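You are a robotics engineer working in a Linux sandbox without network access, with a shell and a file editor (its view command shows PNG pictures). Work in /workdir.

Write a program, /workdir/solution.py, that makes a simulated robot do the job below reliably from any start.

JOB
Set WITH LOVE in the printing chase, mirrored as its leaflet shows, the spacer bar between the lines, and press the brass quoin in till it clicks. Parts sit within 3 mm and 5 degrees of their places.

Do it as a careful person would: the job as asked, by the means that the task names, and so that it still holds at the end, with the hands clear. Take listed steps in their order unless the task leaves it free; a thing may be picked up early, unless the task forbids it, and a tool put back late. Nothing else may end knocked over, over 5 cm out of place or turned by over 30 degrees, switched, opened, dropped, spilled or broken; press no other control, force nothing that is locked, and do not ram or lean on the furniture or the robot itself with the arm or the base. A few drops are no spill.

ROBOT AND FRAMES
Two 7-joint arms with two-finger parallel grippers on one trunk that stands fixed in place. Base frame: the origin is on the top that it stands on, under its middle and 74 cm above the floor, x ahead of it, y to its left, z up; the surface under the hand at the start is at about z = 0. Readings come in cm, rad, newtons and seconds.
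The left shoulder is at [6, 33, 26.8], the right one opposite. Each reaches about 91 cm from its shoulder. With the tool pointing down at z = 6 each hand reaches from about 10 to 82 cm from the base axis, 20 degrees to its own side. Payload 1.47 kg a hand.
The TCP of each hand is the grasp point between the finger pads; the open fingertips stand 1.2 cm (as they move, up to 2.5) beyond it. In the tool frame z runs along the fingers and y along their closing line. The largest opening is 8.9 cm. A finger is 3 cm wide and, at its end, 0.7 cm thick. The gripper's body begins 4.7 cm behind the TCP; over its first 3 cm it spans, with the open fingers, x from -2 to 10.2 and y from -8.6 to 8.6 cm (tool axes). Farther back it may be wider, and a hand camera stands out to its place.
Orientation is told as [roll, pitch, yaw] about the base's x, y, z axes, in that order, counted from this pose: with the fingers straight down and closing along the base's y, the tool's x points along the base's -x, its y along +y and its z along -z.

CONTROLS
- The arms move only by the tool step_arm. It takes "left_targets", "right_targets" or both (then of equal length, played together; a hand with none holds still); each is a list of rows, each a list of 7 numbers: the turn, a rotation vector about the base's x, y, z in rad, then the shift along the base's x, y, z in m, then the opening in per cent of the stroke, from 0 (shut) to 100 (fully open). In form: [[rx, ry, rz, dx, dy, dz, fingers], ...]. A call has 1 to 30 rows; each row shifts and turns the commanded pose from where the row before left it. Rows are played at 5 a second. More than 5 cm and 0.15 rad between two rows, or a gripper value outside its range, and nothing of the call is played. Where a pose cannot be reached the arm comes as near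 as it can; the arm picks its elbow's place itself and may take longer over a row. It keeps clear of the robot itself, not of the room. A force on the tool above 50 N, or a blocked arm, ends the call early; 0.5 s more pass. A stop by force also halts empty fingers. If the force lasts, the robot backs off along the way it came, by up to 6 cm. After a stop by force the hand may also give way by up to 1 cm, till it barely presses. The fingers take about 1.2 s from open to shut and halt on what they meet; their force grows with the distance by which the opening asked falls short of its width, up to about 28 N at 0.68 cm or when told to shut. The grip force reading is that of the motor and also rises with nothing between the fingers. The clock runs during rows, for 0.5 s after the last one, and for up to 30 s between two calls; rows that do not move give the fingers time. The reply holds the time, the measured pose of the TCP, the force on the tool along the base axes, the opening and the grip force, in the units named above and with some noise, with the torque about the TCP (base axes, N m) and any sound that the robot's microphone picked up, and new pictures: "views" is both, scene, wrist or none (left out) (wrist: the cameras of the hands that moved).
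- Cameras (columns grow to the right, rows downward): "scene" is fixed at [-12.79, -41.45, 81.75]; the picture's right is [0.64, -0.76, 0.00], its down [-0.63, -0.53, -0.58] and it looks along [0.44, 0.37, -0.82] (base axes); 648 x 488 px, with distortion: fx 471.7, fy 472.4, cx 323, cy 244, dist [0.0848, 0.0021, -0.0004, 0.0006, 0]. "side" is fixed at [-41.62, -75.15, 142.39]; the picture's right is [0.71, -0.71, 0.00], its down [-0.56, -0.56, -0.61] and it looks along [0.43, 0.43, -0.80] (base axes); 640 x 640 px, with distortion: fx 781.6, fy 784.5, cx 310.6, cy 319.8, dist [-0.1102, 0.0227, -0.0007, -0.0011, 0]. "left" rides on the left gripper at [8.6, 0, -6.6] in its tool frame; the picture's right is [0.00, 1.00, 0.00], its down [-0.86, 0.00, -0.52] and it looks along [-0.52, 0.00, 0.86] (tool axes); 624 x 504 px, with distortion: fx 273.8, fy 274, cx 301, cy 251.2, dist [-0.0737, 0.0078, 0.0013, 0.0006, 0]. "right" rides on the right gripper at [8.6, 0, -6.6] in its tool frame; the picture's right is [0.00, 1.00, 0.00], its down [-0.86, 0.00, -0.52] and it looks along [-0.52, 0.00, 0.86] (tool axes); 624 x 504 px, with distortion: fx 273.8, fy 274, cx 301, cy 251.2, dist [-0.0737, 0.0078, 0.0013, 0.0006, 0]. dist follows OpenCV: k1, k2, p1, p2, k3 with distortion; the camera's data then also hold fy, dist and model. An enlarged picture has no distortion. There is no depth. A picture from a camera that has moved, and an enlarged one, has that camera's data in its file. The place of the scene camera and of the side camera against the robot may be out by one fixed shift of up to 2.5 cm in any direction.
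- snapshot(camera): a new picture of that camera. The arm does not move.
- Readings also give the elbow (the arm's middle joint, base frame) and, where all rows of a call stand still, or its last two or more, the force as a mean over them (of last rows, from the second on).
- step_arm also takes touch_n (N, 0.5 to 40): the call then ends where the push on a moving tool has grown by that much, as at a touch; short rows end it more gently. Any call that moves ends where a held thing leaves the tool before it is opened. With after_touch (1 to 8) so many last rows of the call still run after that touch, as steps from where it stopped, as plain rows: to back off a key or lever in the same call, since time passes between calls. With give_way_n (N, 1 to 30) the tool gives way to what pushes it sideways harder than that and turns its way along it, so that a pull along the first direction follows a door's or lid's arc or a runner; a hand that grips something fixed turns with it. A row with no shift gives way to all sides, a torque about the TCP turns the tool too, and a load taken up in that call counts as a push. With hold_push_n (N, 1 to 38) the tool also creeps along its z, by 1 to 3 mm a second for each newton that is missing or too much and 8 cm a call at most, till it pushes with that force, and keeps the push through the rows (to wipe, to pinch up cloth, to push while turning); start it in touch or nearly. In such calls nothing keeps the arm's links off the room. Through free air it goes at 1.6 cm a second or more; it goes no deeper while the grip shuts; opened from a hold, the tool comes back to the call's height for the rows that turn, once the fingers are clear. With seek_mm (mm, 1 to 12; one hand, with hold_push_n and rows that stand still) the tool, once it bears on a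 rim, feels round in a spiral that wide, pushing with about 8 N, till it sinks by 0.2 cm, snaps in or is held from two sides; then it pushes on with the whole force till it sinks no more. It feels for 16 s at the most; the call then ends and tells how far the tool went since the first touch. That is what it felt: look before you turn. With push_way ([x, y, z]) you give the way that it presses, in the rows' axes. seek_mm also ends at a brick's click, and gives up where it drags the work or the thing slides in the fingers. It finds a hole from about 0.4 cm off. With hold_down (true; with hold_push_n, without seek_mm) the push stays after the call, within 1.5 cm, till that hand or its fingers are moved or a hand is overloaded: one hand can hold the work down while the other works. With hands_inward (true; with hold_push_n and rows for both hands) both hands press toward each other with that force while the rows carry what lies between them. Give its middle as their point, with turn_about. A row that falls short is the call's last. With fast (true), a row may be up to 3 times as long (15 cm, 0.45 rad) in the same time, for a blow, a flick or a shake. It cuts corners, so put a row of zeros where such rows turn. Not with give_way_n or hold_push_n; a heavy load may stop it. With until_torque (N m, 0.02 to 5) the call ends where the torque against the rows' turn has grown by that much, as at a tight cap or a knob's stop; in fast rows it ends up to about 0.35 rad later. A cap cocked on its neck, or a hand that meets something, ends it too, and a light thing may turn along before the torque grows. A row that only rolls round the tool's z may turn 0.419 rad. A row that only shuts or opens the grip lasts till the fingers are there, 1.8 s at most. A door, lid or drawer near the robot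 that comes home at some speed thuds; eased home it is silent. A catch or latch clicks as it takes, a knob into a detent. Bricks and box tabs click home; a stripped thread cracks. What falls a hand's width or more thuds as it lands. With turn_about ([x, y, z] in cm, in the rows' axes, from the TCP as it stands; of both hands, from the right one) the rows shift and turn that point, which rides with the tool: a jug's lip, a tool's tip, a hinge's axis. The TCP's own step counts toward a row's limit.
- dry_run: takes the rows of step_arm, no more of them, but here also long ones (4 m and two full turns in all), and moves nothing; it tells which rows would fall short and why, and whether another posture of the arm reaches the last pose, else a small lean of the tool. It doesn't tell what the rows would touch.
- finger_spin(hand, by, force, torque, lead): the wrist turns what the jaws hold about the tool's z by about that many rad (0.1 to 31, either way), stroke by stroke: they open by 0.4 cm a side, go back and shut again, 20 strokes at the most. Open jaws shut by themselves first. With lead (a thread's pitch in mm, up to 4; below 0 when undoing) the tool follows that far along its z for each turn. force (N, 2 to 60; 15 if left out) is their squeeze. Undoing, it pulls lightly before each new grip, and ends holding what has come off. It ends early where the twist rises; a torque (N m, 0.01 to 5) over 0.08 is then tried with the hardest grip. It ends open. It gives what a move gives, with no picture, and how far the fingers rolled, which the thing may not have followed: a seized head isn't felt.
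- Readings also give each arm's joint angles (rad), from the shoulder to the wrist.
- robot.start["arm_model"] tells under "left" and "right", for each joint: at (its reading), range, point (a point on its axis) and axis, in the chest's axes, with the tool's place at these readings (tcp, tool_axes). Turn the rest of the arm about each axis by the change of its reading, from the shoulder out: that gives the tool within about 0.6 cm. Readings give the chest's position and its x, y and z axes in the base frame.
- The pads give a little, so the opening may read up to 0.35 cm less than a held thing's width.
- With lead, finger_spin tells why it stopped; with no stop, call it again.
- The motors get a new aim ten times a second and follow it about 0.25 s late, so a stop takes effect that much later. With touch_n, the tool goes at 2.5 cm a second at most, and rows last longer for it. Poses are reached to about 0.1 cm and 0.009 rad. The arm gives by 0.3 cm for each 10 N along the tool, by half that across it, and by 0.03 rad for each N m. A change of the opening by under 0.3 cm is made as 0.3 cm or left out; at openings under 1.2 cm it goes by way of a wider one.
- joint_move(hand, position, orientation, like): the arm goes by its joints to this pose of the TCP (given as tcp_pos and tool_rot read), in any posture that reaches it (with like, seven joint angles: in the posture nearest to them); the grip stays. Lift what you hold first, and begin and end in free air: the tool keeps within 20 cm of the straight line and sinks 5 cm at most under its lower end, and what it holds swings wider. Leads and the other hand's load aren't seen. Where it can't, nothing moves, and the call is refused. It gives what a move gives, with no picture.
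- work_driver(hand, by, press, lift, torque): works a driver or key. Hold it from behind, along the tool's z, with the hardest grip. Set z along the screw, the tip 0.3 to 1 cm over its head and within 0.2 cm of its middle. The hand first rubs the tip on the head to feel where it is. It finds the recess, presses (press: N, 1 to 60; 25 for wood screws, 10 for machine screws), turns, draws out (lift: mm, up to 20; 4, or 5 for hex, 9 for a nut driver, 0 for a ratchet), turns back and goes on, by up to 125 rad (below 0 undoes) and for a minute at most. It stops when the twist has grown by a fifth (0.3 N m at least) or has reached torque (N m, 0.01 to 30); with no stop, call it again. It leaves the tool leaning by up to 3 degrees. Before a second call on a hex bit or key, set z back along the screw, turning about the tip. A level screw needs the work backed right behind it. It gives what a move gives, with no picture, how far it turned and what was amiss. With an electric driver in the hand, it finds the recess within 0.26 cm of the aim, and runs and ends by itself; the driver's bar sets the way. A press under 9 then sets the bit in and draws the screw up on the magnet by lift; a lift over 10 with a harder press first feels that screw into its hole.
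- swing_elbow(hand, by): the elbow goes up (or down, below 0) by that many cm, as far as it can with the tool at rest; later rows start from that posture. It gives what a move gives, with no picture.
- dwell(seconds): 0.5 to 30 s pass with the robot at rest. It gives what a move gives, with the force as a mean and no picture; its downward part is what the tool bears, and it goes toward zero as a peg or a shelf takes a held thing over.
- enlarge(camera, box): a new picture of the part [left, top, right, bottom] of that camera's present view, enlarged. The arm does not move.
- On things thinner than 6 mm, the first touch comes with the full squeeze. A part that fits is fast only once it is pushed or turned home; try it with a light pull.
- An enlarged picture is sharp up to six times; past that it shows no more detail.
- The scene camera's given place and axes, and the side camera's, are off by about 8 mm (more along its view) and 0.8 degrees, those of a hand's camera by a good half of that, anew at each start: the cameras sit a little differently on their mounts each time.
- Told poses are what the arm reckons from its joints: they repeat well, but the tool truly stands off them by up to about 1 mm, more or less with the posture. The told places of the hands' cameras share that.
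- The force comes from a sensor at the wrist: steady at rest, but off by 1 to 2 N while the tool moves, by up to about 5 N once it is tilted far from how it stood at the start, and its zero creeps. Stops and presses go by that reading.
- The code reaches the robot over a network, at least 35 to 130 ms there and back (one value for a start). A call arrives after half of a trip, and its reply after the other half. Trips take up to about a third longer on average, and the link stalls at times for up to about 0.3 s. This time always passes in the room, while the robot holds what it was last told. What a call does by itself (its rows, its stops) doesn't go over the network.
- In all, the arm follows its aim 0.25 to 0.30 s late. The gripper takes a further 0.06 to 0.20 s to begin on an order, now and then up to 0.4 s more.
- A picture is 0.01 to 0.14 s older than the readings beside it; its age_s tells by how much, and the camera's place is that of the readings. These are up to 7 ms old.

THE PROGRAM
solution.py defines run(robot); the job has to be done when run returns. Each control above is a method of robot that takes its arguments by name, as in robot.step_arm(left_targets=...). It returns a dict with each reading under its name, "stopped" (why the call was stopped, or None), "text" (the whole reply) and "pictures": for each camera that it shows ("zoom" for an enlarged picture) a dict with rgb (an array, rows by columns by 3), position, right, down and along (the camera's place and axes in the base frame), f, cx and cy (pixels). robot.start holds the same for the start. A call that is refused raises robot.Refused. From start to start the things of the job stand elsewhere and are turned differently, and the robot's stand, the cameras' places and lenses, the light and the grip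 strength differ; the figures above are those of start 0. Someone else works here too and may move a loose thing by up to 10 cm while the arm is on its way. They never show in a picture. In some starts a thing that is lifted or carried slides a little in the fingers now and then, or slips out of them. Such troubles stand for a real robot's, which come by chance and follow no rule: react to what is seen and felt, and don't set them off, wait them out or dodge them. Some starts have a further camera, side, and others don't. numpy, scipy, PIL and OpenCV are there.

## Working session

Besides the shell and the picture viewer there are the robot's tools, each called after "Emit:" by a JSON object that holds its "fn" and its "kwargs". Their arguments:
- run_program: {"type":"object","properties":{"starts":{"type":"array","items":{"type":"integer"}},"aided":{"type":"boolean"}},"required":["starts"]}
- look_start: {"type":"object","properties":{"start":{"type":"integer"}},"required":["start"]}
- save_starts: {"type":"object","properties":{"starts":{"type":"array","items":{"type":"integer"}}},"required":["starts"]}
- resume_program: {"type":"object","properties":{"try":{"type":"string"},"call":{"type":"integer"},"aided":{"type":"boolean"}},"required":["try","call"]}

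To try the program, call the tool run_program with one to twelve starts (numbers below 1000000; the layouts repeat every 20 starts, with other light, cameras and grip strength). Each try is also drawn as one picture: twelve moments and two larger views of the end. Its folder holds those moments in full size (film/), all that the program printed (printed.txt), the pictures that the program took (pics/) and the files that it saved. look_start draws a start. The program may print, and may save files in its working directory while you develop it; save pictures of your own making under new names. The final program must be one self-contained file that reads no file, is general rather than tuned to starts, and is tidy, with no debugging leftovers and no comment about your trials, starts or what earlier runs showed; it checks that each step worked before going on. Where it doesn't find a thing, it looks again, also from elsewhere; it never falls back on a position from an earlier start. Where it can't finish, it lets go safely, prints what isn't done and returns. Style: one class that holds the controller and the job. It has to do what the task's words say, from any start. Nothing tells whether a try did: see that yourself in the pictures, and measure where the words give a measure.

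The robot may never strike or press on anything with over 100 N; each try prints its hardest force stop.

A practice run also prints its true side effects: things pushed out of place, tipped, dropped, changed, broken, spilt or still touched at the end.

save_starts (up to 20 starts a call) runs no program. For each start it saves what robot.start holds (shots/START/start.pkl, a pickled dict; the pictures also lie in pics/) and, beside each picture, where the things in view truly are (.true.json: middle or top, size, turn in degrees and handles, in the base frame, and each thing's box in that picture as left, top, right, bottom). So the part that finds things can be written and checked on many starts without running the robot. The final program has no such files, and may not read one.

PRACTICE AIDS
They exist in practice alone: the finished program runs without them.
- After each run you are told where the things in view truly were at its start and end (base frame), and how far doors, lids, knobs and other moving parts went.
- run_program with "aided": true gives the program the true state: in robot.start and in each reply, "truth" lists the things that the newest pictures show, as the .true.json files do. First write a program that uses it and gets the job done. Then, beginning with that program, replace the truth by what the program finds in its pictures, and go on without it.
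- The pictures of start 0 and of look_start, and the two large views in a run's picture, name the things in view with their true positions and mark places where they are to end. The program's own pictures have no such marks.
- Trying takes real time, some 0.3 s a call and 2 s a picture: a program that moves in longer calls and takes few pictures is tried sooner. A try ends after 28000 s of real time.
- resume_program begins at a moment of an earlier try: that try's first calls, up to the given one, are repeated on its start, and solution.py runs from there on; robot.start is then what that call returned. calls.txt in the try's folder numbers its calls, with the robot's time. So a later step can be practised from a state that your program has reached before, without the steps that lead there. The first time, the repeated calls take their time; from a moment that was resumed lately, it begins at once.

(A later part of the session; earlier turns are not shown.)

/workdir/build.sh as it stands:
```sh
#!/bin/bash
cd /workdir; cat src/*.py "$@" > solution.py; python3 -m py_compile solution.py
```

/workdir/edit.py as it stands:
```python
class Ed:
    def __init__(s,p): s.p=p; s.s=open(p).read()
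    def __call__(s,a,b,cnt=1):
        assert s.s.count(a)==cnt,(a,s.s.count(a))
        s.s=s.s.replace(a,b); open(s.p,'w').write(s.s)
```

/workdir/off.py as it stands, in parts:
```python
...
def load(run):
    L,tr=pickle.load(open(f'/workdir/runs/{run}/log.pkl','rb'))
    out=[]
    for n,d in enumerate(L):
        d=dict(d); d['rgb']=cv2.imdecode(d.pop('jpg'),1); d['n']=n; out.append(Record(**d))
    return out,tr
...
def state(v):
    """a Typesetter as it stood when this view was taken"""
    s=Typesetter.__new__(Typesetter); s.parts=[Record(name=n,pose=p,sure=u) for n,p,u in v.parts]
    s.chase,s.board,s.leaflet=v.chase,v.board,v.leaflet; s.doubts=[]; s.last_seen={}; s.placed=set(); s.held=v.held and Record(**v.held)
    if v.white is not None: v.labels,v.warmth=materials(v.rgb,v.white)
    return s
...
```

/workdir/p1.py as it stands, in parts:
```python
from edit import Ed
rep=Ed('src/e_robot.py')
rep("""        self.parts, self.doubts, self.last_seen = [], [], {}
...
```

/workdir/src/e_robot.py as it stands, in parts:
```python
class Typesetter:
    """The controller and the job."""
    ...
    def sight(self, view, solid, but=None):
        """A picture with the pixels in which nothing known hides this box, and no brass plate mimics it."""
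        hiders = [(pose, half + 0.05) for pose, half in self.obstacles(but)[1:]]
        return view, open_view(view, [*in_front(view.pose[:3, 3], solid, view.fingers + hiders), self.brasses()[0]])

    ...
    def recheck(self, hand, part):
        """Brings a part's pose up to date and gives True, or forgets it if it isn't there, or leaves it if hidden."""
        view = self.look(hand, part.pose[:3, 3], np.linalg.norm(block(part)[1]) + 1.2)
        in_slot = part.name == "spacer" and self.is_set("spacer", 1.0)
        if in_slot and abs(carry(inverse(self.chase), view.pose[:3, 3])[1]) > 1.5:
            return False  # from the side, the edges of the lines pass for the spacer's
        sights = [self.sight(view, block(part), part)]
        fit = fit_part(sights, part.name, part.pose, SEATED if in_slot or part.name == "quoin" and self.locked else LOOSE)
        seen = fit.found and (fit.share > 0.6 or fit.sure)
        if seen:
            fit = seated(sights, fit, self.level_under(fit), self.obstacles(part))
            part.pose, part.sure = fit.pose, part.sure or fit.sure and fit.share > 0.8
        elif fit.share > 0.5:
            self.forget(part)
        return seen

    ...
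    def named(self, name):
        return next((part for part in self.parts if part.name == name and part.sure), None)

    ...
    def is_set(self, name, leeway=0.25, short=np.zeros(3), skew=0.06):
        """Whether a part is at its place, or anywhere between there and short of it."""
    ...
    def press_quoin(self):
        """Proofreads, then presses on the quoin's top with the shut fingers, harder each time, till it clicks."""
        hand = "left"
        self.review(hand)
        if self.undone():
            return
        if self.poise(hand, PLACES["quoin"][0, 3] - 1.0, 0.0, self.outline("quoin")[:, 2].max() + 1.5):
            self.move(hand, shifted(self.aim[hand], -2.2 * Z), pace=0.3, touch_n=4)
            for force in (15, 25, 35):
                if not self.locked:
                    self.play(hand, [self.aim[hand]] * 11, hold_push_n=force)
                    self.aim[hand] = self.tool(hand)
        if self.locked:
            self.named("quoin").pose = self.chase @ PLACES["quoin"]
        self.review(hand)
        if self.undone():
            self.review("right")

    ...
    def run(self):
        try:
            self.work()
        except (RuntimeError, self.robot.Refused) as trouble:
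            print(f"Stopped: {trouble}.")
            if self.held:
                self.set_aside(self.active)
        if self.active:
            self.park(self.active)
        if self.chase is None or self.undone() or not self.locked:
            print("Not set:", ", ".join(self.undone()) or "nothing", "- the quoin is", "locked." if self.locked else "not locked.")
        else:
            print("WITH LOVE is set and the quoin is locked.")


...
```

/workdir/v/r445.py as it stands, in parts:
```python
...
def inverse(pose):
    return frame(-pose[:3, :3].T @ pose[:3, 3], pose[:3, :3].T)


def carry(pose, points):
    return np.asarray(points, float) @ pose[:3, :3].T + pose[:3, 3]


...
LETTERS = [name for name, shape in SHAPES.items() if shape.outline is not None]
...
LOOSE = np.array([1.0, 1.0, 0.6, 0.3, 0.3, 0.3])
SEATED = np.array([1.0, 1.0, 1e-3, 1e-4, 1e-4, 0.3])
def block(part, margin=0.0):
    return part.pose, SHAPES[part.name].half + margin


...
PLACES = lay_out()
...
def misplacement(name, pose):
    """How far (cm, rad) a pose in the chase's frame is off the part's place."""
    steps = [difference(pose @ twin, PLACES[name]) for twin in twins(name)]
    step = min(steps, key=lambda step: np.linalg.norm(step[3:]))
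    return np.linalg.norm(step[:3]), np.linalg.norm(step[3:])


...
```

View /workdir/v/s.png

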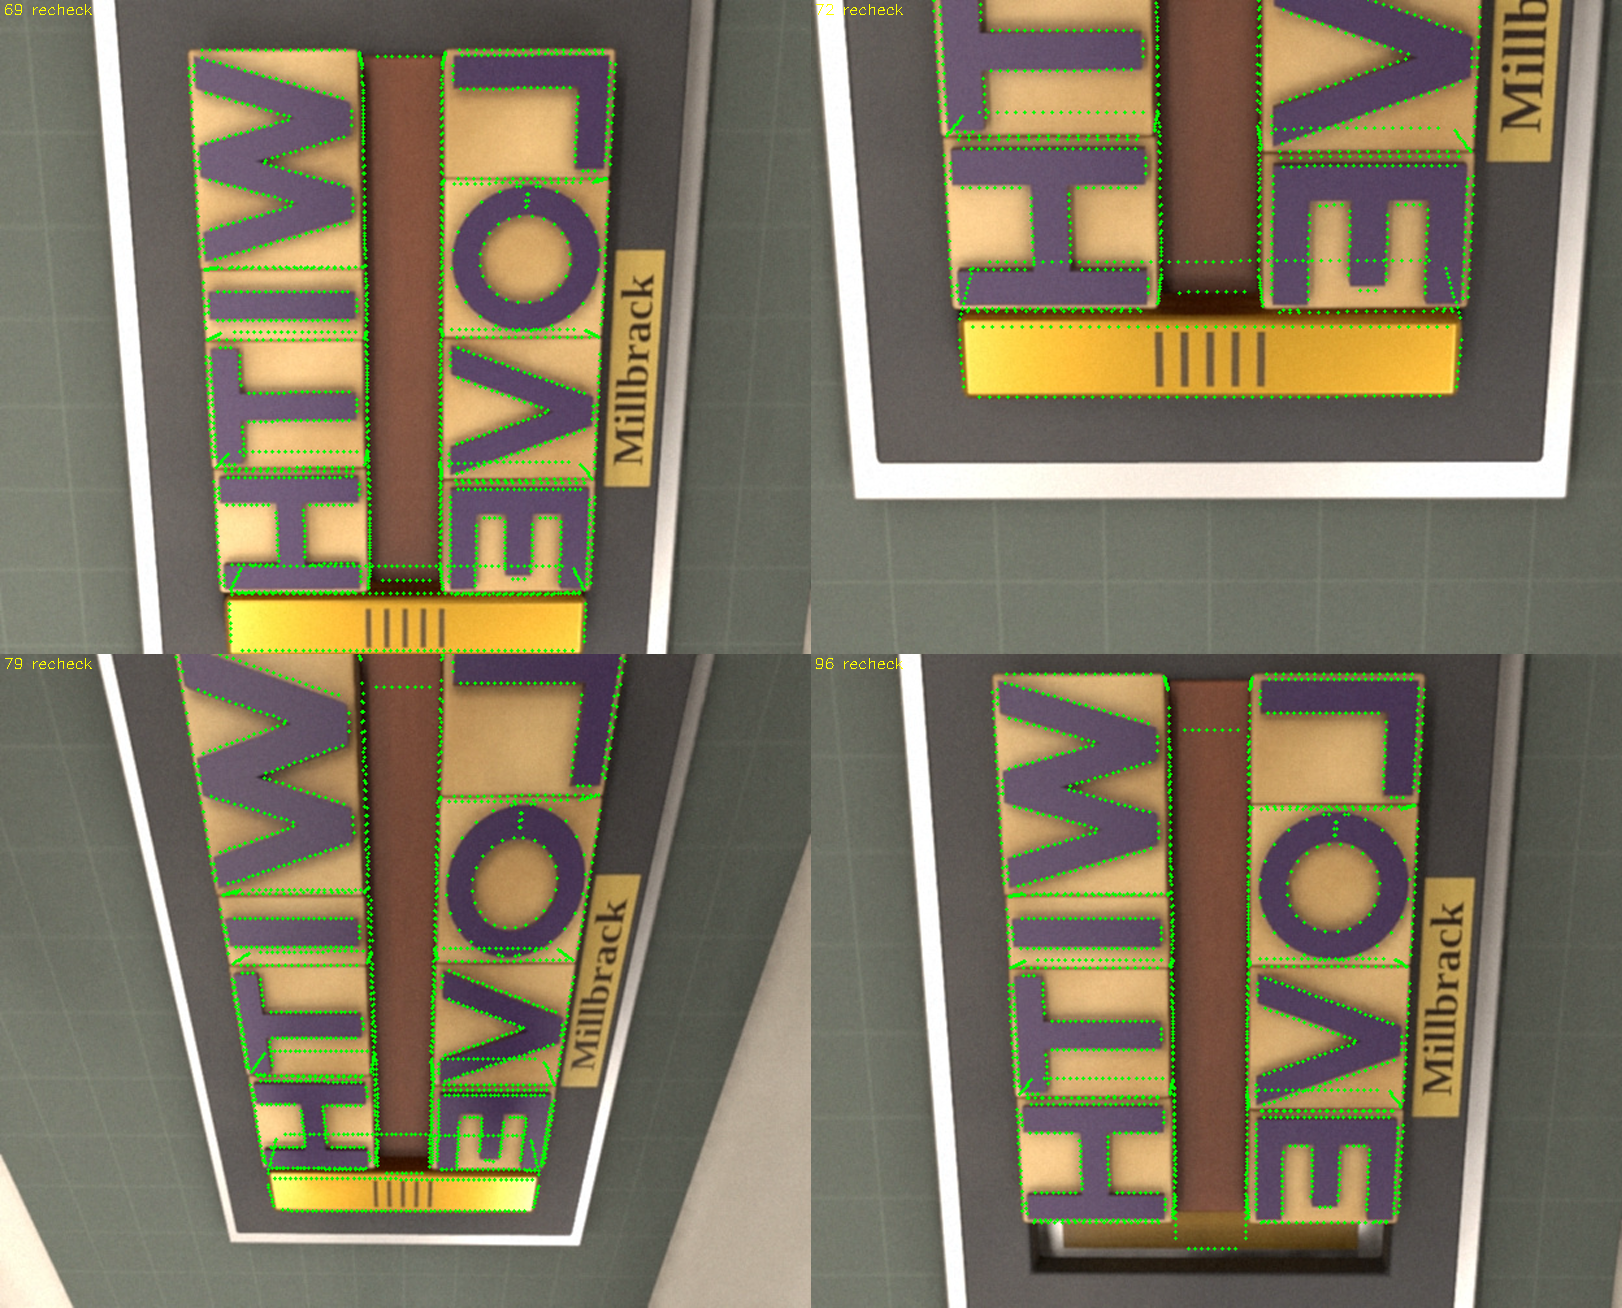

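```bash
cd /workdir && python - <<'E'
from edit import Ed
rep=Ed('src/e_robot.py')
s=rep.s
a=s.index('        in_slot = part.name == "spacer" and self.is_set("spacer", 1.0)'); b=s.index("        seen = fit.found and")
rep(s[a:b],'''        in_slot = part.sure and part.name not in LETTERS and self.is_set(part.name, 1.0, skew=0.3)
        sunk = in_slot and part.name == "spacer"
        if sunk and (np.abs(carry(inverse(self.chase), view.pose[:3, 3])[:2]) > (4.0, 1.5)).any():
            return False  # from the side, its neighbours' edges pass for its own
        sights = [self.sight(view, block(part), part)]
        fit = fit_part(sights, part.name, part.pose, SEATED if sunk else LOOSE)
        if in_slot:  # only its top shows, so a fit that starts from its place has the benefit of the doubt
            at_place = fit_part(sights, part.name, self.chase @ PLACES[part.name], SEATED)
            fit = at_place if at_place.found and (self.locked or at_place.score > 0.93 * fit.score) else fit
''')
rep('''        if self.locked:
            self.named("quoin").pose = self.chase @ PLACES["quoin"]
''','')
E
sed -i 's/s.placed=set();/s.placed=set(); s.locked=False;/' off.py
cat > t21.py <<'E'
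"""redo recheck views of the bars in their slots"""
import sys,time
exec(open('/workdir/off.py').read())
_fp=fit_part; F=[]
def fit_part(*a): r=_fp(*a); F.append(r); return r
for run in sys.argv[1:]:
    L,_=load(run); out=[]
    for v in L[:-1]:
        if v.by[0]!='recheck': continue
        part=min((Record(name=n,pose=p,sure=u) for n,p,u in v.parts),key=lambda p:np.linalg.norm(p.pose[:3,3]-v.point))
        if part.name in LETTERS or misplacement(part.name,inverse(v.chase)@part.pose)[0]>1: continue
        s=state(v); s.look=lambda *a:v; part=s.named(part.name); F.clear()
        if part is None: continue
        r=s.recheck(v.hand,part); kept=any(p is part for p in s.parts)
        if F:
            m=misplacement(part.name,inverse(s.chase)@part.pose)
            out.append('%s%d%s %.2f/%.2f r%.2f'%(part.name[0],v.n,'' if r else ' HID' if kept else ' LOST',*m,F[1].score/max(F[0].score,1e-3) if len(F)>1 else 0))
    print(run[:3],run[9:],' | '.join(out))
E
(python t21.py $(cd runs; ls -d 020*) 031_start445 > v/o1.txt & python t21.py $(cd runs; ls -d 023*) 026_start458 030_start440 > v/o2.txt; wait); cat v/o1.txt v/o2.txt
```

```text
020 502 s96 0.04/0.00 r1.00 | q167 0.07/0.01 r1.01 | s175 0.05/0.00 r1.00 | q180 0.02/0.01 r0.99
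020 504 s105 0.03/0.00 r1.00 | q171 0.08/0.00 r1.00 | s179 0.05/0.01 r1.00 | q184 0.02/0.01 r0.99
020 507 s92 0.03/0.00 r1.00 | q165 0.10/0.00 r0.98 | s173 0.05/0.00 r1.01 | q178 0.03/0.00 r0.99
020 508 s95 0.10/0.00 r1.00 | q150 0.08/0.00 r1.00 | s158 0.05/0.00 r1.00 | q163 0.02/0.00 r0.98
020 509 s96 0.05/0.00 r1.00 | q153 0.06/0.01 r0.99 | s161 0.04/0.00 r1.00 | q166 0.04/0.01 r0.99
020 510 s94 0.07/0.00 r1.01 | q144 0.07/0.00 r0.99 | s152 0.06/0.01 r1.00 | q157 0.03/0.01 r0.99
020 511 s103 0.04/0.00 r1.00 | q181 0.07/0.00 r1.00 | s189 0.05/0.00 r1.00 | q194 0.02/0.00 r0.99
020 515 s93 0.03/0.00 r1.00 | q149 0.08/0.00 r1.00 | s157 0.06/0.00 r1.00 | q162 0.01/0.01 r0.99
020 517 s107 0.17/0.00 r1.00 | q155 0.07/0.01 r1.00 | s163 0.05/0.00 r1.07 | q168 0.04/0.01 r1.00 | s176 0.04/0.00 r1.06 | q181 0.03/0.01 r0.99 | q190 0.03/0.01 r1.01
020 519 s94 0.03/0.00 r1.00 | q147 0.06/0.00 r0.99 | s155 0.04/0.00 r1.00 | q160 0.03/0.01 r0.99
031 445 s5 0.03/0.00 r0.99 | q59 0.10/0.00 r1.00 | s69 0.07/0.00 r1.00 | q72 0.06/0.00 r1.01 | s79 0.54/0.00 r1.00 | q82 0.11/0.00 r0.98 | s96 0.06/0.00 r1.22 | s120 0.09/0.00 r1.20 | s145 0.08/0.00 r1.20 | s168 0.06/0.01 r1.20 | s187 0.03/0.01 r1.32 | s190 0.07/0.01 r1.00 | q248 0.09/0.01 r0.99 | s256 0.06/0.00 r1.00 | q261 0.04/0.01 r0.98 | s269 0.05/0.00 r1.00 | q274 0.02/0.01 r0.99
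023 440 s258 0.04/0.00 r1.00 | s277 0.02/0.00 r1.00
023 443 s157 0.03/0.00 r1.00 | s207 0.05/0.00 r1.01 | q408 0.05/0.00 r0.99 | s418 0.06/0.00 r1.00 | q421 0.02/0.01 r0.99
023 445 s154 0.05/0.00 r1.00 | s166 0.01/0.00 r1.00 | s490 0.04/0.00 r1.00
023 452 s205 0.04/0.00 r1.00 | s252 0.04/0.00 r1.00 | q316 0.06/0.01 r1.00 | s324 0.05/0.01 r1.00 | q329 0.04/0.01 r1.01
023 453 s194 0.04/0.00 r1.00 | s281 0.05/0.01 r0.99 | q396 0.08/0.02 r0.99 | s404 0.05/0.00 r1.00 | q409 0.03/0.01 r1.00
023 454 s178 0.17/0.00 r1.00 | s314 0.05/0.01 r1.00 | s368 0.03/0.01 r1.00 | s466 0.06/0.01 r1.00 | s486 0.05/0.01 r1.00 | q579 0.08/0.01 r0.99 | s588 0.12/0.00 r1.00 | q592 0.03/0.01 r0.99
023 456 s164 0.05/0.00 r1.00 | s317 0.03/0.00 r1.00 | q416 0.08/0.01 r1.03 | s421 0.11/0.00 r1.00 | q429 0.02/0.01 r0.99
023 458 s174 0.03/0.00 r1.00 | s240 0.06/0.01 r1.00 | q415 LOST 0.18/0.01 r0.97 | q552 0.08/0.01 r0.99 | q561 0.09/0.01 r1.00 | s564 0.50/0.00 r1.00 | q570 0.13/0.01 r0.99
026 458 q1 HID 0.00/0.00 r0.95 | q12 HID 0.00/0.00 r0.70 | q15 0.04/0.01 r0.99 | s17 0.09/0.01 r1.00 | q33 0.11/0.01 r1.00 | q71 0.08/0.01 r0.99 | s76 0.12/0.00 r1.00 | q84 0.02/0.00 r1.00
030 440 s6 0.05/0.00 r0.98 | s47 0.04/0.00 r1.00 | q62 0.06/0.00 r0.97 | s69 0.04/0.00 r1.00 | q75 0.06/0.01 r1.01 | s82 0.05/0.00 r1.00 | q88 0.02/0.01 r0.99
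```

```bash
cd /workdir && python - <<'E'
from edit import Ed
rep=Ed('src/e_robot.py')
rep('''        if sunk and (np.abs(carry(inverse(self.chase), view.pose[:3, 3])[:2]) > (4.0, 1.5)).any():
            return False  # from the side, its neighbours' edges pass for its own
''','''        x, y, z = np.abs(carry(inverse(self.chase), view.pose[:3, 3]))
        if sunk and (x > 6 or y > 1.5 or z < 20):
            return False  # unless it is seen whole and from above, its neighbours' edges pass for its own
''')
rep('''        except (RuntimeError, self.robot.Refused) as trouble:
''','''        except Exception as trouble:  # whatever went wrong, the hand has to let go and get clear
''')
E
python t21.py 031_start445 023_start458 020_start517; cat > devtb.py <<'E'

_work=Typesetter.work
def _tbwork(self):
    try: _work(self)
    except Exception as e:
        if not isinstance(e,RuntimeError): print(_tb.format_exc())
        raise
Typesetter.work=_tbwork
E
cat devtb.py >> devlog.py; ./build.sh devlog.py devdrop.py
```

```text
031 445 s5 0.03/0.00 r0.99 | q59 0.10/0.00 r1.00 | s69 0.07/0.00 r1.00 | q72 0.06/0.00 r1.01 | q82 0.11/0.00 r0.98 | s96 0.06/0.00 r1.22 | s120 0.09/0.00 r1.20 | s145 0.08/0.00 r1.20 | s168 0.06/0.01 r1.20 | s187 0.03/0.01 r1.32 | s190 0.07/0.01 r1.00 | q248 0.09/0.01 r0.99 | s256 0.06/0.00 r1.00 | q261 0.04/0.01 r0.98 | s269 0.05/0.00 r1.00 | q274 0.02/0.01 r0.99
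023 458 s174 0.03/0.00 r1.00 | s240 0.06/0.01 r1.00 | q415 LOST 0.18/0.01 r0.97 | q552 0.08/0.01 r0.99 | q561 0.09/0.01 r1.00 | q570 0.13/0.01 r0.99
020 517 s107 0.17/0.00 r1.00 | q155 0.07/0.01 r1.00 | s163 0.05/0.00 r1.07 | q168 0.04/0.01 r1.00 | s176 0.04/0.00 r1.06 | q181 0.03/0.01 r0.99 | q190 0.03/0.01 r1.01
```

Emit:
{"fn": "run_program", "kwargs": {"starts": [460,461,463,465,466,472,473,478], "aided": true}}

```text
start 460: the program ran to its end; ended at 1291 s after 1025 calls; force stops 0; side effects: none; picture: runs/032_start460/film.png
truly, at the start (base frame, cm): wooden w letter middle [32.3, 29.5, 1.8], turned -99.0 degrees; wooden i letter middle [35.4, -4.1, 1.8], turned 27.0 degrees; wooden t letter middle [14.6, -10.9, 1.7], turned 157.0 degrees; wooden h letter middle [38.9, 24.5, 1.8], turned -11.0 degrees; wooden l letter middle [14.6, -24.0, 1.7], turned 129.0 degrees; wooden o letter middle [14.4, -0.5, 1.7], turned 130.0 degrees; wooden v letter middle [38.7, -25.4, 1.8], turned -89.0 degrees; wooden e letter middle [41.2, 12.7, 1.2], turned -95.0 degrees; brown spacer bar middle [35.0, -24.0, 1.3], turned -90.0 degrees; brass spring quoin middle [35.0, 20.0, 1.6], turned 0.0 degrees; greeting leaflet middle [55.7, 1.3, 13.3], turned -87.0 degrees; iron printing chase middle [25.0, -2.0, 1.5], turned -90.0 degrees; type project board middle [27.0, -2.0, 0.3], turned -90.0 degrees; wooden u letter middle [20.0, -24.3, 1.8], turned -88.0 degrees; wooden y letter middle [20.0, 27.1, 1.8], turned -89.0 degrees
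truly, at the end (base frame, cm): wooden w letter middle [27.5, -6.2, 2.5], turned -90.0 degrees; wooden i letter middle [27.5, -3.5, 2.5], turned 90.0 degrees; wooden t letter middle [27.5, -1.4, 2.5], turned -90.0 degrees; wooden h letter middle [27.5, 1.3, 2.5], turned -90.0 degrees; wooden l letter middle [22.6, -7.0, 2.5], turned -90.0 degrees; wooden o letter middle [22.7, -4.4, 2.5], turned 90.0 degrees; wooden v letter middle [22.7, -1.4, 2.5], turned -90.0 degrees; wooden e letter middle [22.7, 1.4, 2.5], turned -90.0 degrees; brown spacer bar middle [25.1, -2.8, 2.0], turned -90.0 degrees; brass spring quoin middle [22.5, -6.0, 4.6], turned -83.0 degrees; tea towel middle [34.5, -73.6, 1.6], its own corners [[32.0, -66.3, 0.1], [21.7, -75.9, 0.1], [46.2, -78.9, 0.4], [39.3, -62.0, 0.2]], 28% lying open; sealed card blank case middle [54.0, 71.0, 4.7], turned -93.0 degrees; wooden y letter middle [20.0, 27.1, 1.8], turned -89.0 degrees; wooden u letter middle [20.0, -24.3, 1.8], turned -88.0 degrees

start 461: the program ran to its end; ended at 1480 s after 1107 calls; force stops 0; side effects: none; picture: runs/032_start461/film.png
truly, at the start (base frame, cm): wooden w letter middle [39.1, 33.3, 1.8], turned 78.0 degrees; wooden i letter middle [42.7, -4.0, 1.8], turned -90.0 degrees; wooden t letter middle [42.0, -29.2, 1.8], turned -36.0 degrees; wooden h letter middle [33.8, 35.5, 1.8], turned -83.0 degrees; wooden l letter middle [27.3, -28.8, 1.8], turned 159.0 degrees; wooden o letter middle [18.8, 18.1, 1.5], turned 76.0 degrees; wooden v letter middle [19.5, -8.7, 1.7], turned 80.0 degrees; wooden e letter middle [44.6, 20.1, 1.7], turned -121.0 degrees; brown spacer bar middle [40.0, -19.0, 1.3], turned -90.0 degrees; brass spring quoin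 middle [40.0, 25.0, 1.6], turned 0.0 degrees; greeting leaflet middle [61.0, -2.8, 13.3], turned -91.0 degrees; wooden u letter middle [25.0, -19.3, 1.8], turned -88.0 degrees; type project board middle [32.0, 3.0, 0.3], turned -90.0 degrees; iron printing chase middle [30.0, 3.0, 1.5], turned -90.0 degrees; dispenser leaflet middle [63.4, 3.0, 79.3], turned -90.0 degrees
truly, at the end (base frame, cm): wooden w letter middle [32.5, -1.2, 2.5], turned -90.0 degrees; wooden i letter middle [32.5, 1.5, 2.5], turned 90.0 degrees; wooden t letter middle [32.5, 3.5, 2.5], turned -90.0 degrees; wooden h letter middle [32.5, 6.2, 2.5], turned 90.0 degrees; wooden l letter middle [27.6, -2.0, 2.5], turned -90.0 degrees; wooden o letter middle [27.7, 0.6, 2.5], turned -90.0 degrees; wooden v letter middle [27.7, 3.6, 2.5], turned -90.0 degrees; wooden e letter middle [27.7, 6.4, 2.5], turned -90.0 degrees; brown spacer bar middle [30.1, 2.2, 2.0], turned -90.0 degrees; brass spring quoin middle [30.0, 8.4, 2.3], turned -91.0 degrees; tea towel middle [39.5, -68.6, 1.6], its own corners [[37.0, -61.3, 0.1], [26.7, -70.9, 0.1], [51.2, -73.9, 0.4], [44.3, -57.0, 0.2]], 28% lying open; wooden y letter middle [25.0, 32.1, 1.8], turned -89.0 degrees; sealed card blank case middle [59.0, 76.0, 4.7], turned -93.0 degrees; wooden u letter middle [25.0, -19.3, 1.8], turned -88.0 degrees

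start 463: the program ran to its end; ended at 897 s after 719 calls; force stops 0; side effects: none; picture: runs/032_start463/film.png
truly, at the start (base frame, cm): wooden w letter middle [34.8, 34.3, 1.8], turned 66.0 degrees; wooden i letter middle [43.6, -8.1, 1.8], turned 150.0 degrees; wooden t letter middle [19.5, -5.5, 1.7], turned -163.0 degrees; wooden h letter middle [21.7, 22.8, 1.8], turned -11.0 degrees; wooden l letter middle [13.0, -20.7, 1.2], turned -93.0 degrees; wooden o letter middle [19.5, 8.6, 1.7], turned -176.0 degrees; wooden v letter middle [32.3, -29.3, 1.8], turned 176.0 degrees; wooden e letter middle [43.1, 14.0, 1.8], turned -175.0 degrees; brown spacer bar middle [40.0, -19.0, 1.3], turned -90.0 degrees; brass spring quoin middle [40.0, 25.0, 1.6], turned 0.0 degrees; greeting leaflet middle [58.1, -1.4, 13.3], turned -91.0 degrees; type project board middle [32.0, 3.0, 0.3], turned -90.0 degrees; iron printing chase middle [30.0, 3.0, 1.5], turned -90.0 degrees; wooden u letter middle [25.0, -19.3, 1.8], turned -88.0 degrees; tea towel middle [39.5, -68.6, 1.6], its own corners [[37.0, -61.3, 0.1], [26.7, -70.9, 0.1], [51.2, -73.9, 0.4], [44.3, -57.1, 0.2]], 28% lying open; wooden y letter middle [25.0, 32.1, 1.8], turned -89.0 degrees
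truly, at the end (base frame, cm): wooden w letter middle [32.5, -1.2, 2.5], turned -90.0 degrees; wooden i letter middle [32.4, 1.5, 2.5], turned -90.0 degrees; wooden t letter middle [32.4, 3.5, 2.5], turned -90.0 degrees; wooden h letter middle [32.4, 6.3, 2.5], turned 90.0 degrees; wooden l letter middle [13.0, -20.7, 1.2], turned -93.0 degrees; wooden o letter middle [19.5, 8.6, 1.6], turned -177.0 degrees; wooden v letter middle [32.3, -29.3, 1.8], turned 175.0 degrees; wooden e letter middle [43.1, 14.0, 1.8], turned -176.0 degrees; brown spacer bar middle [26.4, -0.8, 3.1], turned -71.0 degrees; brass spring quoin middle [40.0, 25.0, 1.6], turned 0.0 degrees; tea towel middle [39.5, -68.6, 1.6], its own corners [[37.0, -61.3, 0.1], [26.7, -70.9, 0.1], [51.2, -73.9, 0.4], [44.3, -57.1, 0.2]], 28% lying open; wooden y letter middle [25.0, 32.1, 1.8], turned -89.0 degrees; wooden u letter middle [25.0, -19.3, 1.8], turned -88.0 degrees

start 465: the program ran to its end; ended at 676 s after 764 calls; force stops 0; side effects: none; picture: runs/032_start465/film.png
truly, at the start (base frame, cm): wooden w letter middle [38.3, 39.4, 1.2], turned 173.0 degrees; wooden i letter middle [32.5, -15.9, 1.8], turned -92.0 degrees; wooden t letter middle [31.9, -9.4, 1.8], turned -54.0 degrees; wooden h letter middle [25.0, 25.3, 1.8], turned -87.0 degrees; wooden l letter middle [4.3, -17.6, 1.2], turned -26.0 degrees; wooden o letter middle [16.5, 20.8, 1.2], turned -73.0 degrees; wooden v letter middle [29.7, -27.2, 1.8], turned 172.0 degrees; wooden e letter middle [40.9, 14.2, 1.8], turned -20.0 degrees; brown spacer bar middle [40.0, -19.0, 1.3], turned -90.0 degrees; brass spring quoin middle [40.0, 25.0, 1.6], turned 0.0 degrees; iron printing chase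 middle [30.0, 3.0, 1.5], turned -90.0 degrees; greeting leaflet middle [59.6, 6.8, 13.3], turned -84.0 degrees; type project board middle [32.0, 3.0, 0.3], turned -90.0 degrees; wooden u letter middle [25.0, -19.3, 1.8], turned -88.0 degrees; wooden y letter middle [25.0, 32.1, 1.8], turned -89.0 degrees
truly, at the end (base frame, cm): wooden w letter middle [32.4, -1.2, 2.5], turned -90.0 degrees; wooden i letter middle [32.4, 1.5, 2.5], turned 90.0 degrees; wooden t letter middle [32.4, 3.6, 2.5], turned -90.0 degrees; wooden h letter middle [32.5, 6.3, 2.5], turned -90.0 degrees; wooden l letter middle [4.3, -17.6, 1.2], turned -26.0 degrees; wooden o letter middle [16.5, 20.8, 1.2], turned -73.0 degrees; wooden v letter middle [29.7, -27.2, 1.8], turned 172.0 degrees; wooden e letter middle [40.9, 14.2, 1.8], turned -20.0 degrees; brown spacer bar middle [9.8, -26.3, 0.7], turned -51.0 degrees; brass spring quoin middle [40.0, 25.0, 1.6], turned 0.0 degrees; tea towel middle [39.5, -68.6, 1.6], its own corners [[37.0, -61.3, 0.1], [26.7, -70.9, 0.1], [51.2, -73.9, 0.4], [44.3, -57.0, 0.2]], 28% lying open; wooden y letter middle [25.0, 32.1, 1.8], turned -89.0 degrees; sealed card blank case middle [59.0, 76.0, 4.7], turned -93.0 degrees; wooden u letter middle [25.0, -19.3, 1.8], turned -88.0 degrees

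start 466: the program ran to its end; ended at 1182 s after 936 calls; force stops 0; side effects: none; picture: runs/032_start466/film.png
truly, at the start (base frame, cm): wooden w letter middle [34.3, 34.8, 1.8], turned 155.0 degrees; wooden i letter middle [38.8, -4.2, 1.8], turned 23.0 degrees; wooden t letter middle [30.3, -6.4, 1.8], turned -149.0 degrees; wooden h letter middle [31.4, 25.9, 1.8], turned -128.0 degrees; wooden l letter middle [20.2, -23.2, 1.8], turned -69.0 degrees; wooden o letter middle [16.9, 21.1, 1.2], turned -82.0 degrees; wooden v letter middle [31.7, -14.2, 1.8], turned -58.0 degrees; wooden e letter middle [38.1, 20.4, 1.8], turned 17.0 degrees; brown spacer bar middle [40.0, -14.0, 1.3], turned -90.0 degrees; brass spring quoin middle [40.0, 30.0, 1.6], turned 0.0 degrees; greeting leaflet middle [59.0, 17.8, 13.3], turned -86.0 degrees; iron printing chase middle [30.0, 8.0, 1.5], turned -90.0 degrees; type project board middle [32.0, 8.0, 0.3], turned -90.0 degrees; wooden u letter middle [25.0, -14.3, 1.8], turned -88.0 degrees; wooden y letter middle [25.0, 37.1, 1.8], turned -89.0 degrees
truly, at the end (base frame, cm): wooden w letter middle [32.5, 3.8, 2.5], turned -90.0 degrees; wooden i letter middle [32.5, 6.5, 2.5], turned 90.0 degrees; wooden t letter middle [32.5, 8.5, 2.5], turned -90.0 degrees; wooden h letter middle [32.5, 11.2, 2.5], turned -90.0 degrees; wooden l letter middle [27.7, 3.0, 2.5], turned -90.0 degrees; wooden o letter middle [27.7, 5.6, 2.5], turned -90.0 degrees; wooden v letter middle [27.7, 8.6, 2.5], turned -90.0 degrees; wooden e letter middle [27.7, 11.4, 2.5], turned -90.0 degrees; brown spacer bar middle [30.1, 7.2, 2.0], turned -90.0 degrees; brass spring quoin middle [30.0, 13.4, 2.3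], turned -90.0 degrees; tea towel middle [39.5, -63.6, 1.6], its own corners [[37.0, -56.3, 0.1], [26.7, -65.9, 0.1], [51.2, -68.9, 0.4], [44.3, -52.0, 0.2]], 28% lying open; wooden y letter middle [25.0, 37.1, 1.8], turned -89.0 degrees; sealed card blank case middle [59.0, 81.0, 4.7], turned -93.0 degrees

start 472: the program ran to its end; ended at 1025 s after 822 calls; force stops 0; side effects: none; picture: runs/032_start472/film.png
truly, at the start (base frame, cm): wooden w letter middle [37.2, 33.7, 1.8], turned 137.0 degrees; wooden i letter middle [33.1, -12.3, 1.8], turned 1.0 degrees; wooden t letter middle [19.6, -7.5, 1.7], turned -110.0 degrees; wooden h letter middle [22.3, 26.2, 1.8], turned 7.0 degrees; wooden l letter middle [7.3, -19.2, 1.2], turned 96.0 degrees; wooden o letter middle [16.8, 17.7, 1.2], turned -69.0 degrees; wooden v letter middle [36.9, -33.5, 1.2], turned 77.0 degrees; wooden e letter middle [44.9, -8.5, 1.6], turned 166.0 degrees; brown spacer bar middle [40.0, -19.0, 1.3], turned -90.0 degrees; brass spring quoin middle [40.0, 25.0, 1.6], turned 0.0 degrees; greeting leaflet middle [58.1, 6.0, 13.3], turned -89.0 degrees; iron printing chase middle [30.0, 3.0, 1.5], turned -90.0 degrees; type project board middle [32.0, 3.0, 0.3], turned -90.0 degrees; wooden u letter middle [25.0, -19.3, 1.8], turned -88.0 degrees; wooden y letter middle [25.0, 32.1, 1.8], turned -89.0 degrees
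truly, at the end (base frame, cm): wooden w letter middle [32.5, -1.2, 2.5], turned -90.0 degrees; wooden i letter middle [32.5, 1.5, 2.5], turned -90.0 degrees; wooden t letter middle [32.5, 3.5, 2.5], turned -90.0 degrees; wooden h letter middle [32.5, 6.2, 2.5], turned 90.0 degrees; wooden l letter middle [27.7, -2.0, 2.5], turned -90.0 degrees; wooden o letter middle [27.7, 0.6, 2.5], turned -90.0 degrees; wooden v letter middle [27.7, 3.6, 2.5], turned -90.0 degrees; wooden e letter middle [27.7, 6.4, 2.5], turned -90.0 degrees; brown spacer bar middle [30.1, 2.2, 2.0], turned -90.0 degrees; brass spring quoin middle [30.0, 8.4, 2.3], turned -90.0 degrees; tea towel middle [39.5, -68.6, 1.6], its own corners [[37.0, -61.3, 0.1], [26.7, -70.9, 0.1], [51.2, -73.9, 0.4], [44.3, -57.0, 0.2]], 28% lying open; wooden y letter middle [25.0, 32.1, 1.8], turned -89.0 degrees; sealed card blank case middle [59.0, 76.0, 4.7], turned -93.0 degrees; wooden u letter middle [25.0, -19.3, 1.8], turned -88.0 degrees

start 473: the program ran to its end; ended at 1197 s after 842 calls; force stops 0; side effects: none; picture: runs/032_start473/film.png
truly, at the start (base frame, cm): wooden w letter middle [41.2, 33.8, 1.8], turned -32.0 degrees; wooden i letter middle [40.8, 14.5, 1.8], turned 135.0 degrees; wooden t letter middle [34.2, -23.2, 1.8], turned 70.0 degrees; wooden h letter middle [33.3, 29.5, 1.8], turned -147.0 degrees; wooden l letter middle [18.5, -24.2, 1.5], turned 35.0 degrees; wooden o letter middle [16.8, 4.8, 1.2], turned 177.0 degrees; wooden v letter middle [29.7, -34.5, 1.2], turned -63.0 degrees; wooden e letter middle [40.9, -7.6, 1.8], turned -117.0 degrees; brown spacer bar middle [40.0, -19.0, 1.3], turned -90.0 degrees; brass spring quoin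 middle [40.0, 25.0, 1.6], turned 0.0 degrees; greeting leaflet middle [57.9, 8.4, 13.3], turned -88.0 degrees; type project board middle [32.0, 3.0, 0.3], turned -90.0 degrees; iron printing chase middle [30.0, 3.0, 1.5], turned -90.0 degrees; wooden u letter middle [25.0, -19.3, 1.8], turned -88.0 degrees; wooden y letter middle [25.0, 32.1, 1.8], turned -89.0 degrees
truly, at the end (base frame, cm): wooden w letter middle [32.5, -1.2, 2.5], turned -90.0 degrees; wooden i letter middle [32.5, 1.5, 2.5], turned -90.0 degrees; wooden t letter middle [32.5, 3.6, 2.5], turned -90.0 degrees; wooden h letter middle [32.5, 6.3, 2.5], turned 90.0 degrees; wooden l letter middle [27.6, -2.0, 2.5], turned -90.0 degrees; wooden o letter middle [27.6, 0.7, 2.5], turned 90.0 degrees; wooden v letter middle [29.7, 0.6, 4.6], turned -90.0 degrees; wooden e letter middle [40.9, -7.6, 1.8], turned -117.0 degrees; brown spacer bar middle [30.1, 2.3, 2.0], turned -90.0 degrees; brass spring quoin middle [40.0, 25.0, 1.6], turned 0.0 degrees; tea towel middle [39.5, -68.6, 1.6], its own corners [[37.0, -61.3, 0.1], [26.7, -70.9, 0.1], [51.2, -73.9, 0.4], [44.3, -57.0, 0.2]], 28% lying open; wooden y letter middle [25.0, 32.1, 1.8], turned -89.0 degrees; sealed card blank case middle [59.0, 76.0, 4.7], turned -93.0 degrees; wooden u letter middle [25.0, -19.3, 1.8], turned -88.0 degrees

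start 478: the program ran to its end; ended at 1099 s after 864 calls; force stops 0; side effects: none; picture: runs/032_start478/film.png
truly, at the start (base frame, cm): wooden w letter middle [26.0, 34.8, 1.8], turned -165.0 degrees; wooden i letter middle [30.5, -18.8, 1.8], turned 87.0 degrees; wooden t letter middle [13.9, -11.2, 1.5], turned -167.0 degrees; wooden h letter middle [37.9, 33.1, 1.8], turned -26.0 degrees; wooden l letter middle [18.0, -27.9, 1.8], turned -2.0 degrees; wooden o letter middle [14.0, 17.3, 1.5], turned -10.0 degrees; wooden v letter middle [27.9, -24.2, 1.8], turned 7.0 degrees; wooden e letter middle [33.1, 16.7, 1.8], turned -12.0 degrees; brown spacer bar middle [35.0, -19.0, 1.3], turned -90.0 degrees; brass spring quoin middle [35.0, 25.0, 1.6], turned 0.0 degrees; greeting leaflet middle [51.9, -6.6, 13.3], turned -88.0 degrees; tea towel middle [34.5, -68.6, 1.6], its own corners [[32.0, -61.3, 0.1], [21.7, -70.9, 0.1], [46.2, -73.9, 0.4], [39.3, -57.1, 0.2]], 28% lying open; type project board middle [27.0, 3.0, 0.3], turned -90.0 degrees; iron printing chase middle [25.0, 3.0, 1.5], turned -90.0 degrees
truly, at the end (base frame, cm): wooden w letter middle [27.5, -1.2, 2.5], turned -90.0 degrees; wooden i letter middle [27.5, 1.5, 2.5], turned -90.0 degrees; wooden t letter middle [27.5, 3.5, 2.5], turned -90.0 degrees; wooden h letter middle [27.5, 6.2, 2.5], turned -90.0 degrees; wooden l letter middle [22.6, -2.1, 2.5], turned -90.0 degrees; wooden o letter middle [22.6, 0.6, 2.5], turned 90.0 degrees; wooden v letter middle [22.6, 3.6, 2.5], turned -90.0 degrees; wooden e letter middle [22.7, 6.3, 2.5], turned -90.0 degrees; brown spacer bar middle [25.1, 2.2, 2.0], turned 90.0 degrees; brass spring quoin middle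 [25.0, 8.4, 2.3], turned -90.0 degrees; tea towel middle [34.5, -68.6, 1.6], its own corners [[32.0, -61.3, 0.1], [21.7, -70.9, 0.1], [46.2, -73.9, 0.4], [39.3, -57.1, 0.2]], 28% lying open; wooden y letter middle [20.0, 32.1, 1.8], turned -89.0 degrees; wooden u letter middle [20.0, -19.3, 1.8], turned -88.0 degrees
```

```bash
cd /workdir; ls; cat summ.sh; cat ev.sh; cat build.sh; wc -l src/*
```

```text
__pycache__
ba.py
build.sh
cal.pkl
cal0_left.pkl
cal0_right.pkl
dev_collect.py
devdrop.py
devlog.py
devmap.py
devshift.py
devstop.py
devtb.py
edit.py
ev.sh
fitchase.py
geo.py
kin.py
mkresume.py
mont.py
off.py
p1.py
pics
replay.py
runs
shots
show.py
solution.py
src
src_v23
start0
summ.sh
sv.py
t1.py
t10.py
t11.py
t12.py
t13.py
t14.py
t15.py
t16.py
t17.py
t18.py
t19.py
t2.py
t20.py
t21.py
t3.py
t4.py
t5.py
t6.py
t7.py
t8.py
t9.py
v
#!/bin/bash
# summ.sh RUNPREFIX
for d in runs/$1*; do echo "== $d: $(grep -a 'Stopped\|Not set\|is locked\|Traceback' $d/printed.txt | cut -c1-120| tr '\n' ' ') | $(grep -a 'PUSH\|SOUND' $d/printed.txt | awk '{$1="";print}' | sed 's/\[[^]]*\]//g' | tr '\n' ';' | cut -c1-150)"; echo "   adv: $(grep -a ' advance ' $d/printed.txt | awk '{printf "%s ",$3}')  set_in False: $(grep -ac -e '-> False' $d/printed.txt) overlook: $(grep -ac ' overlook' $d/printed.txt) lost: $(grep -ac 'LOST' $d/printed.txt) left: $(grep -ac 'left the tool' $d/printed.txt)"; done
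#!/bin/bash
# ev.sh RUN FROM TO : events between two times
awk -v a=$2 -v b=$3 '$1+0>=a && $1+0<=b' runs/$1/printed.txt | grep -av "move True\| park \|let_go\|-> True" | sed 's/np.True_/T/; s/np.False_/F/; s/array//; s/stopped in row/row/; s/  */ /g' | cut -c1-${4:-150}
#!/bin/bash
cd /workdir; cat src/*.py "$@" > solution.py; python3 -m py_compile solution.py
  186 src/a_geometry.py
  258 src/b_pictures.py
  294 src/c_parts.py
  173 src/d_grips.py
  832 src/e_robot.py
 1743 total
```

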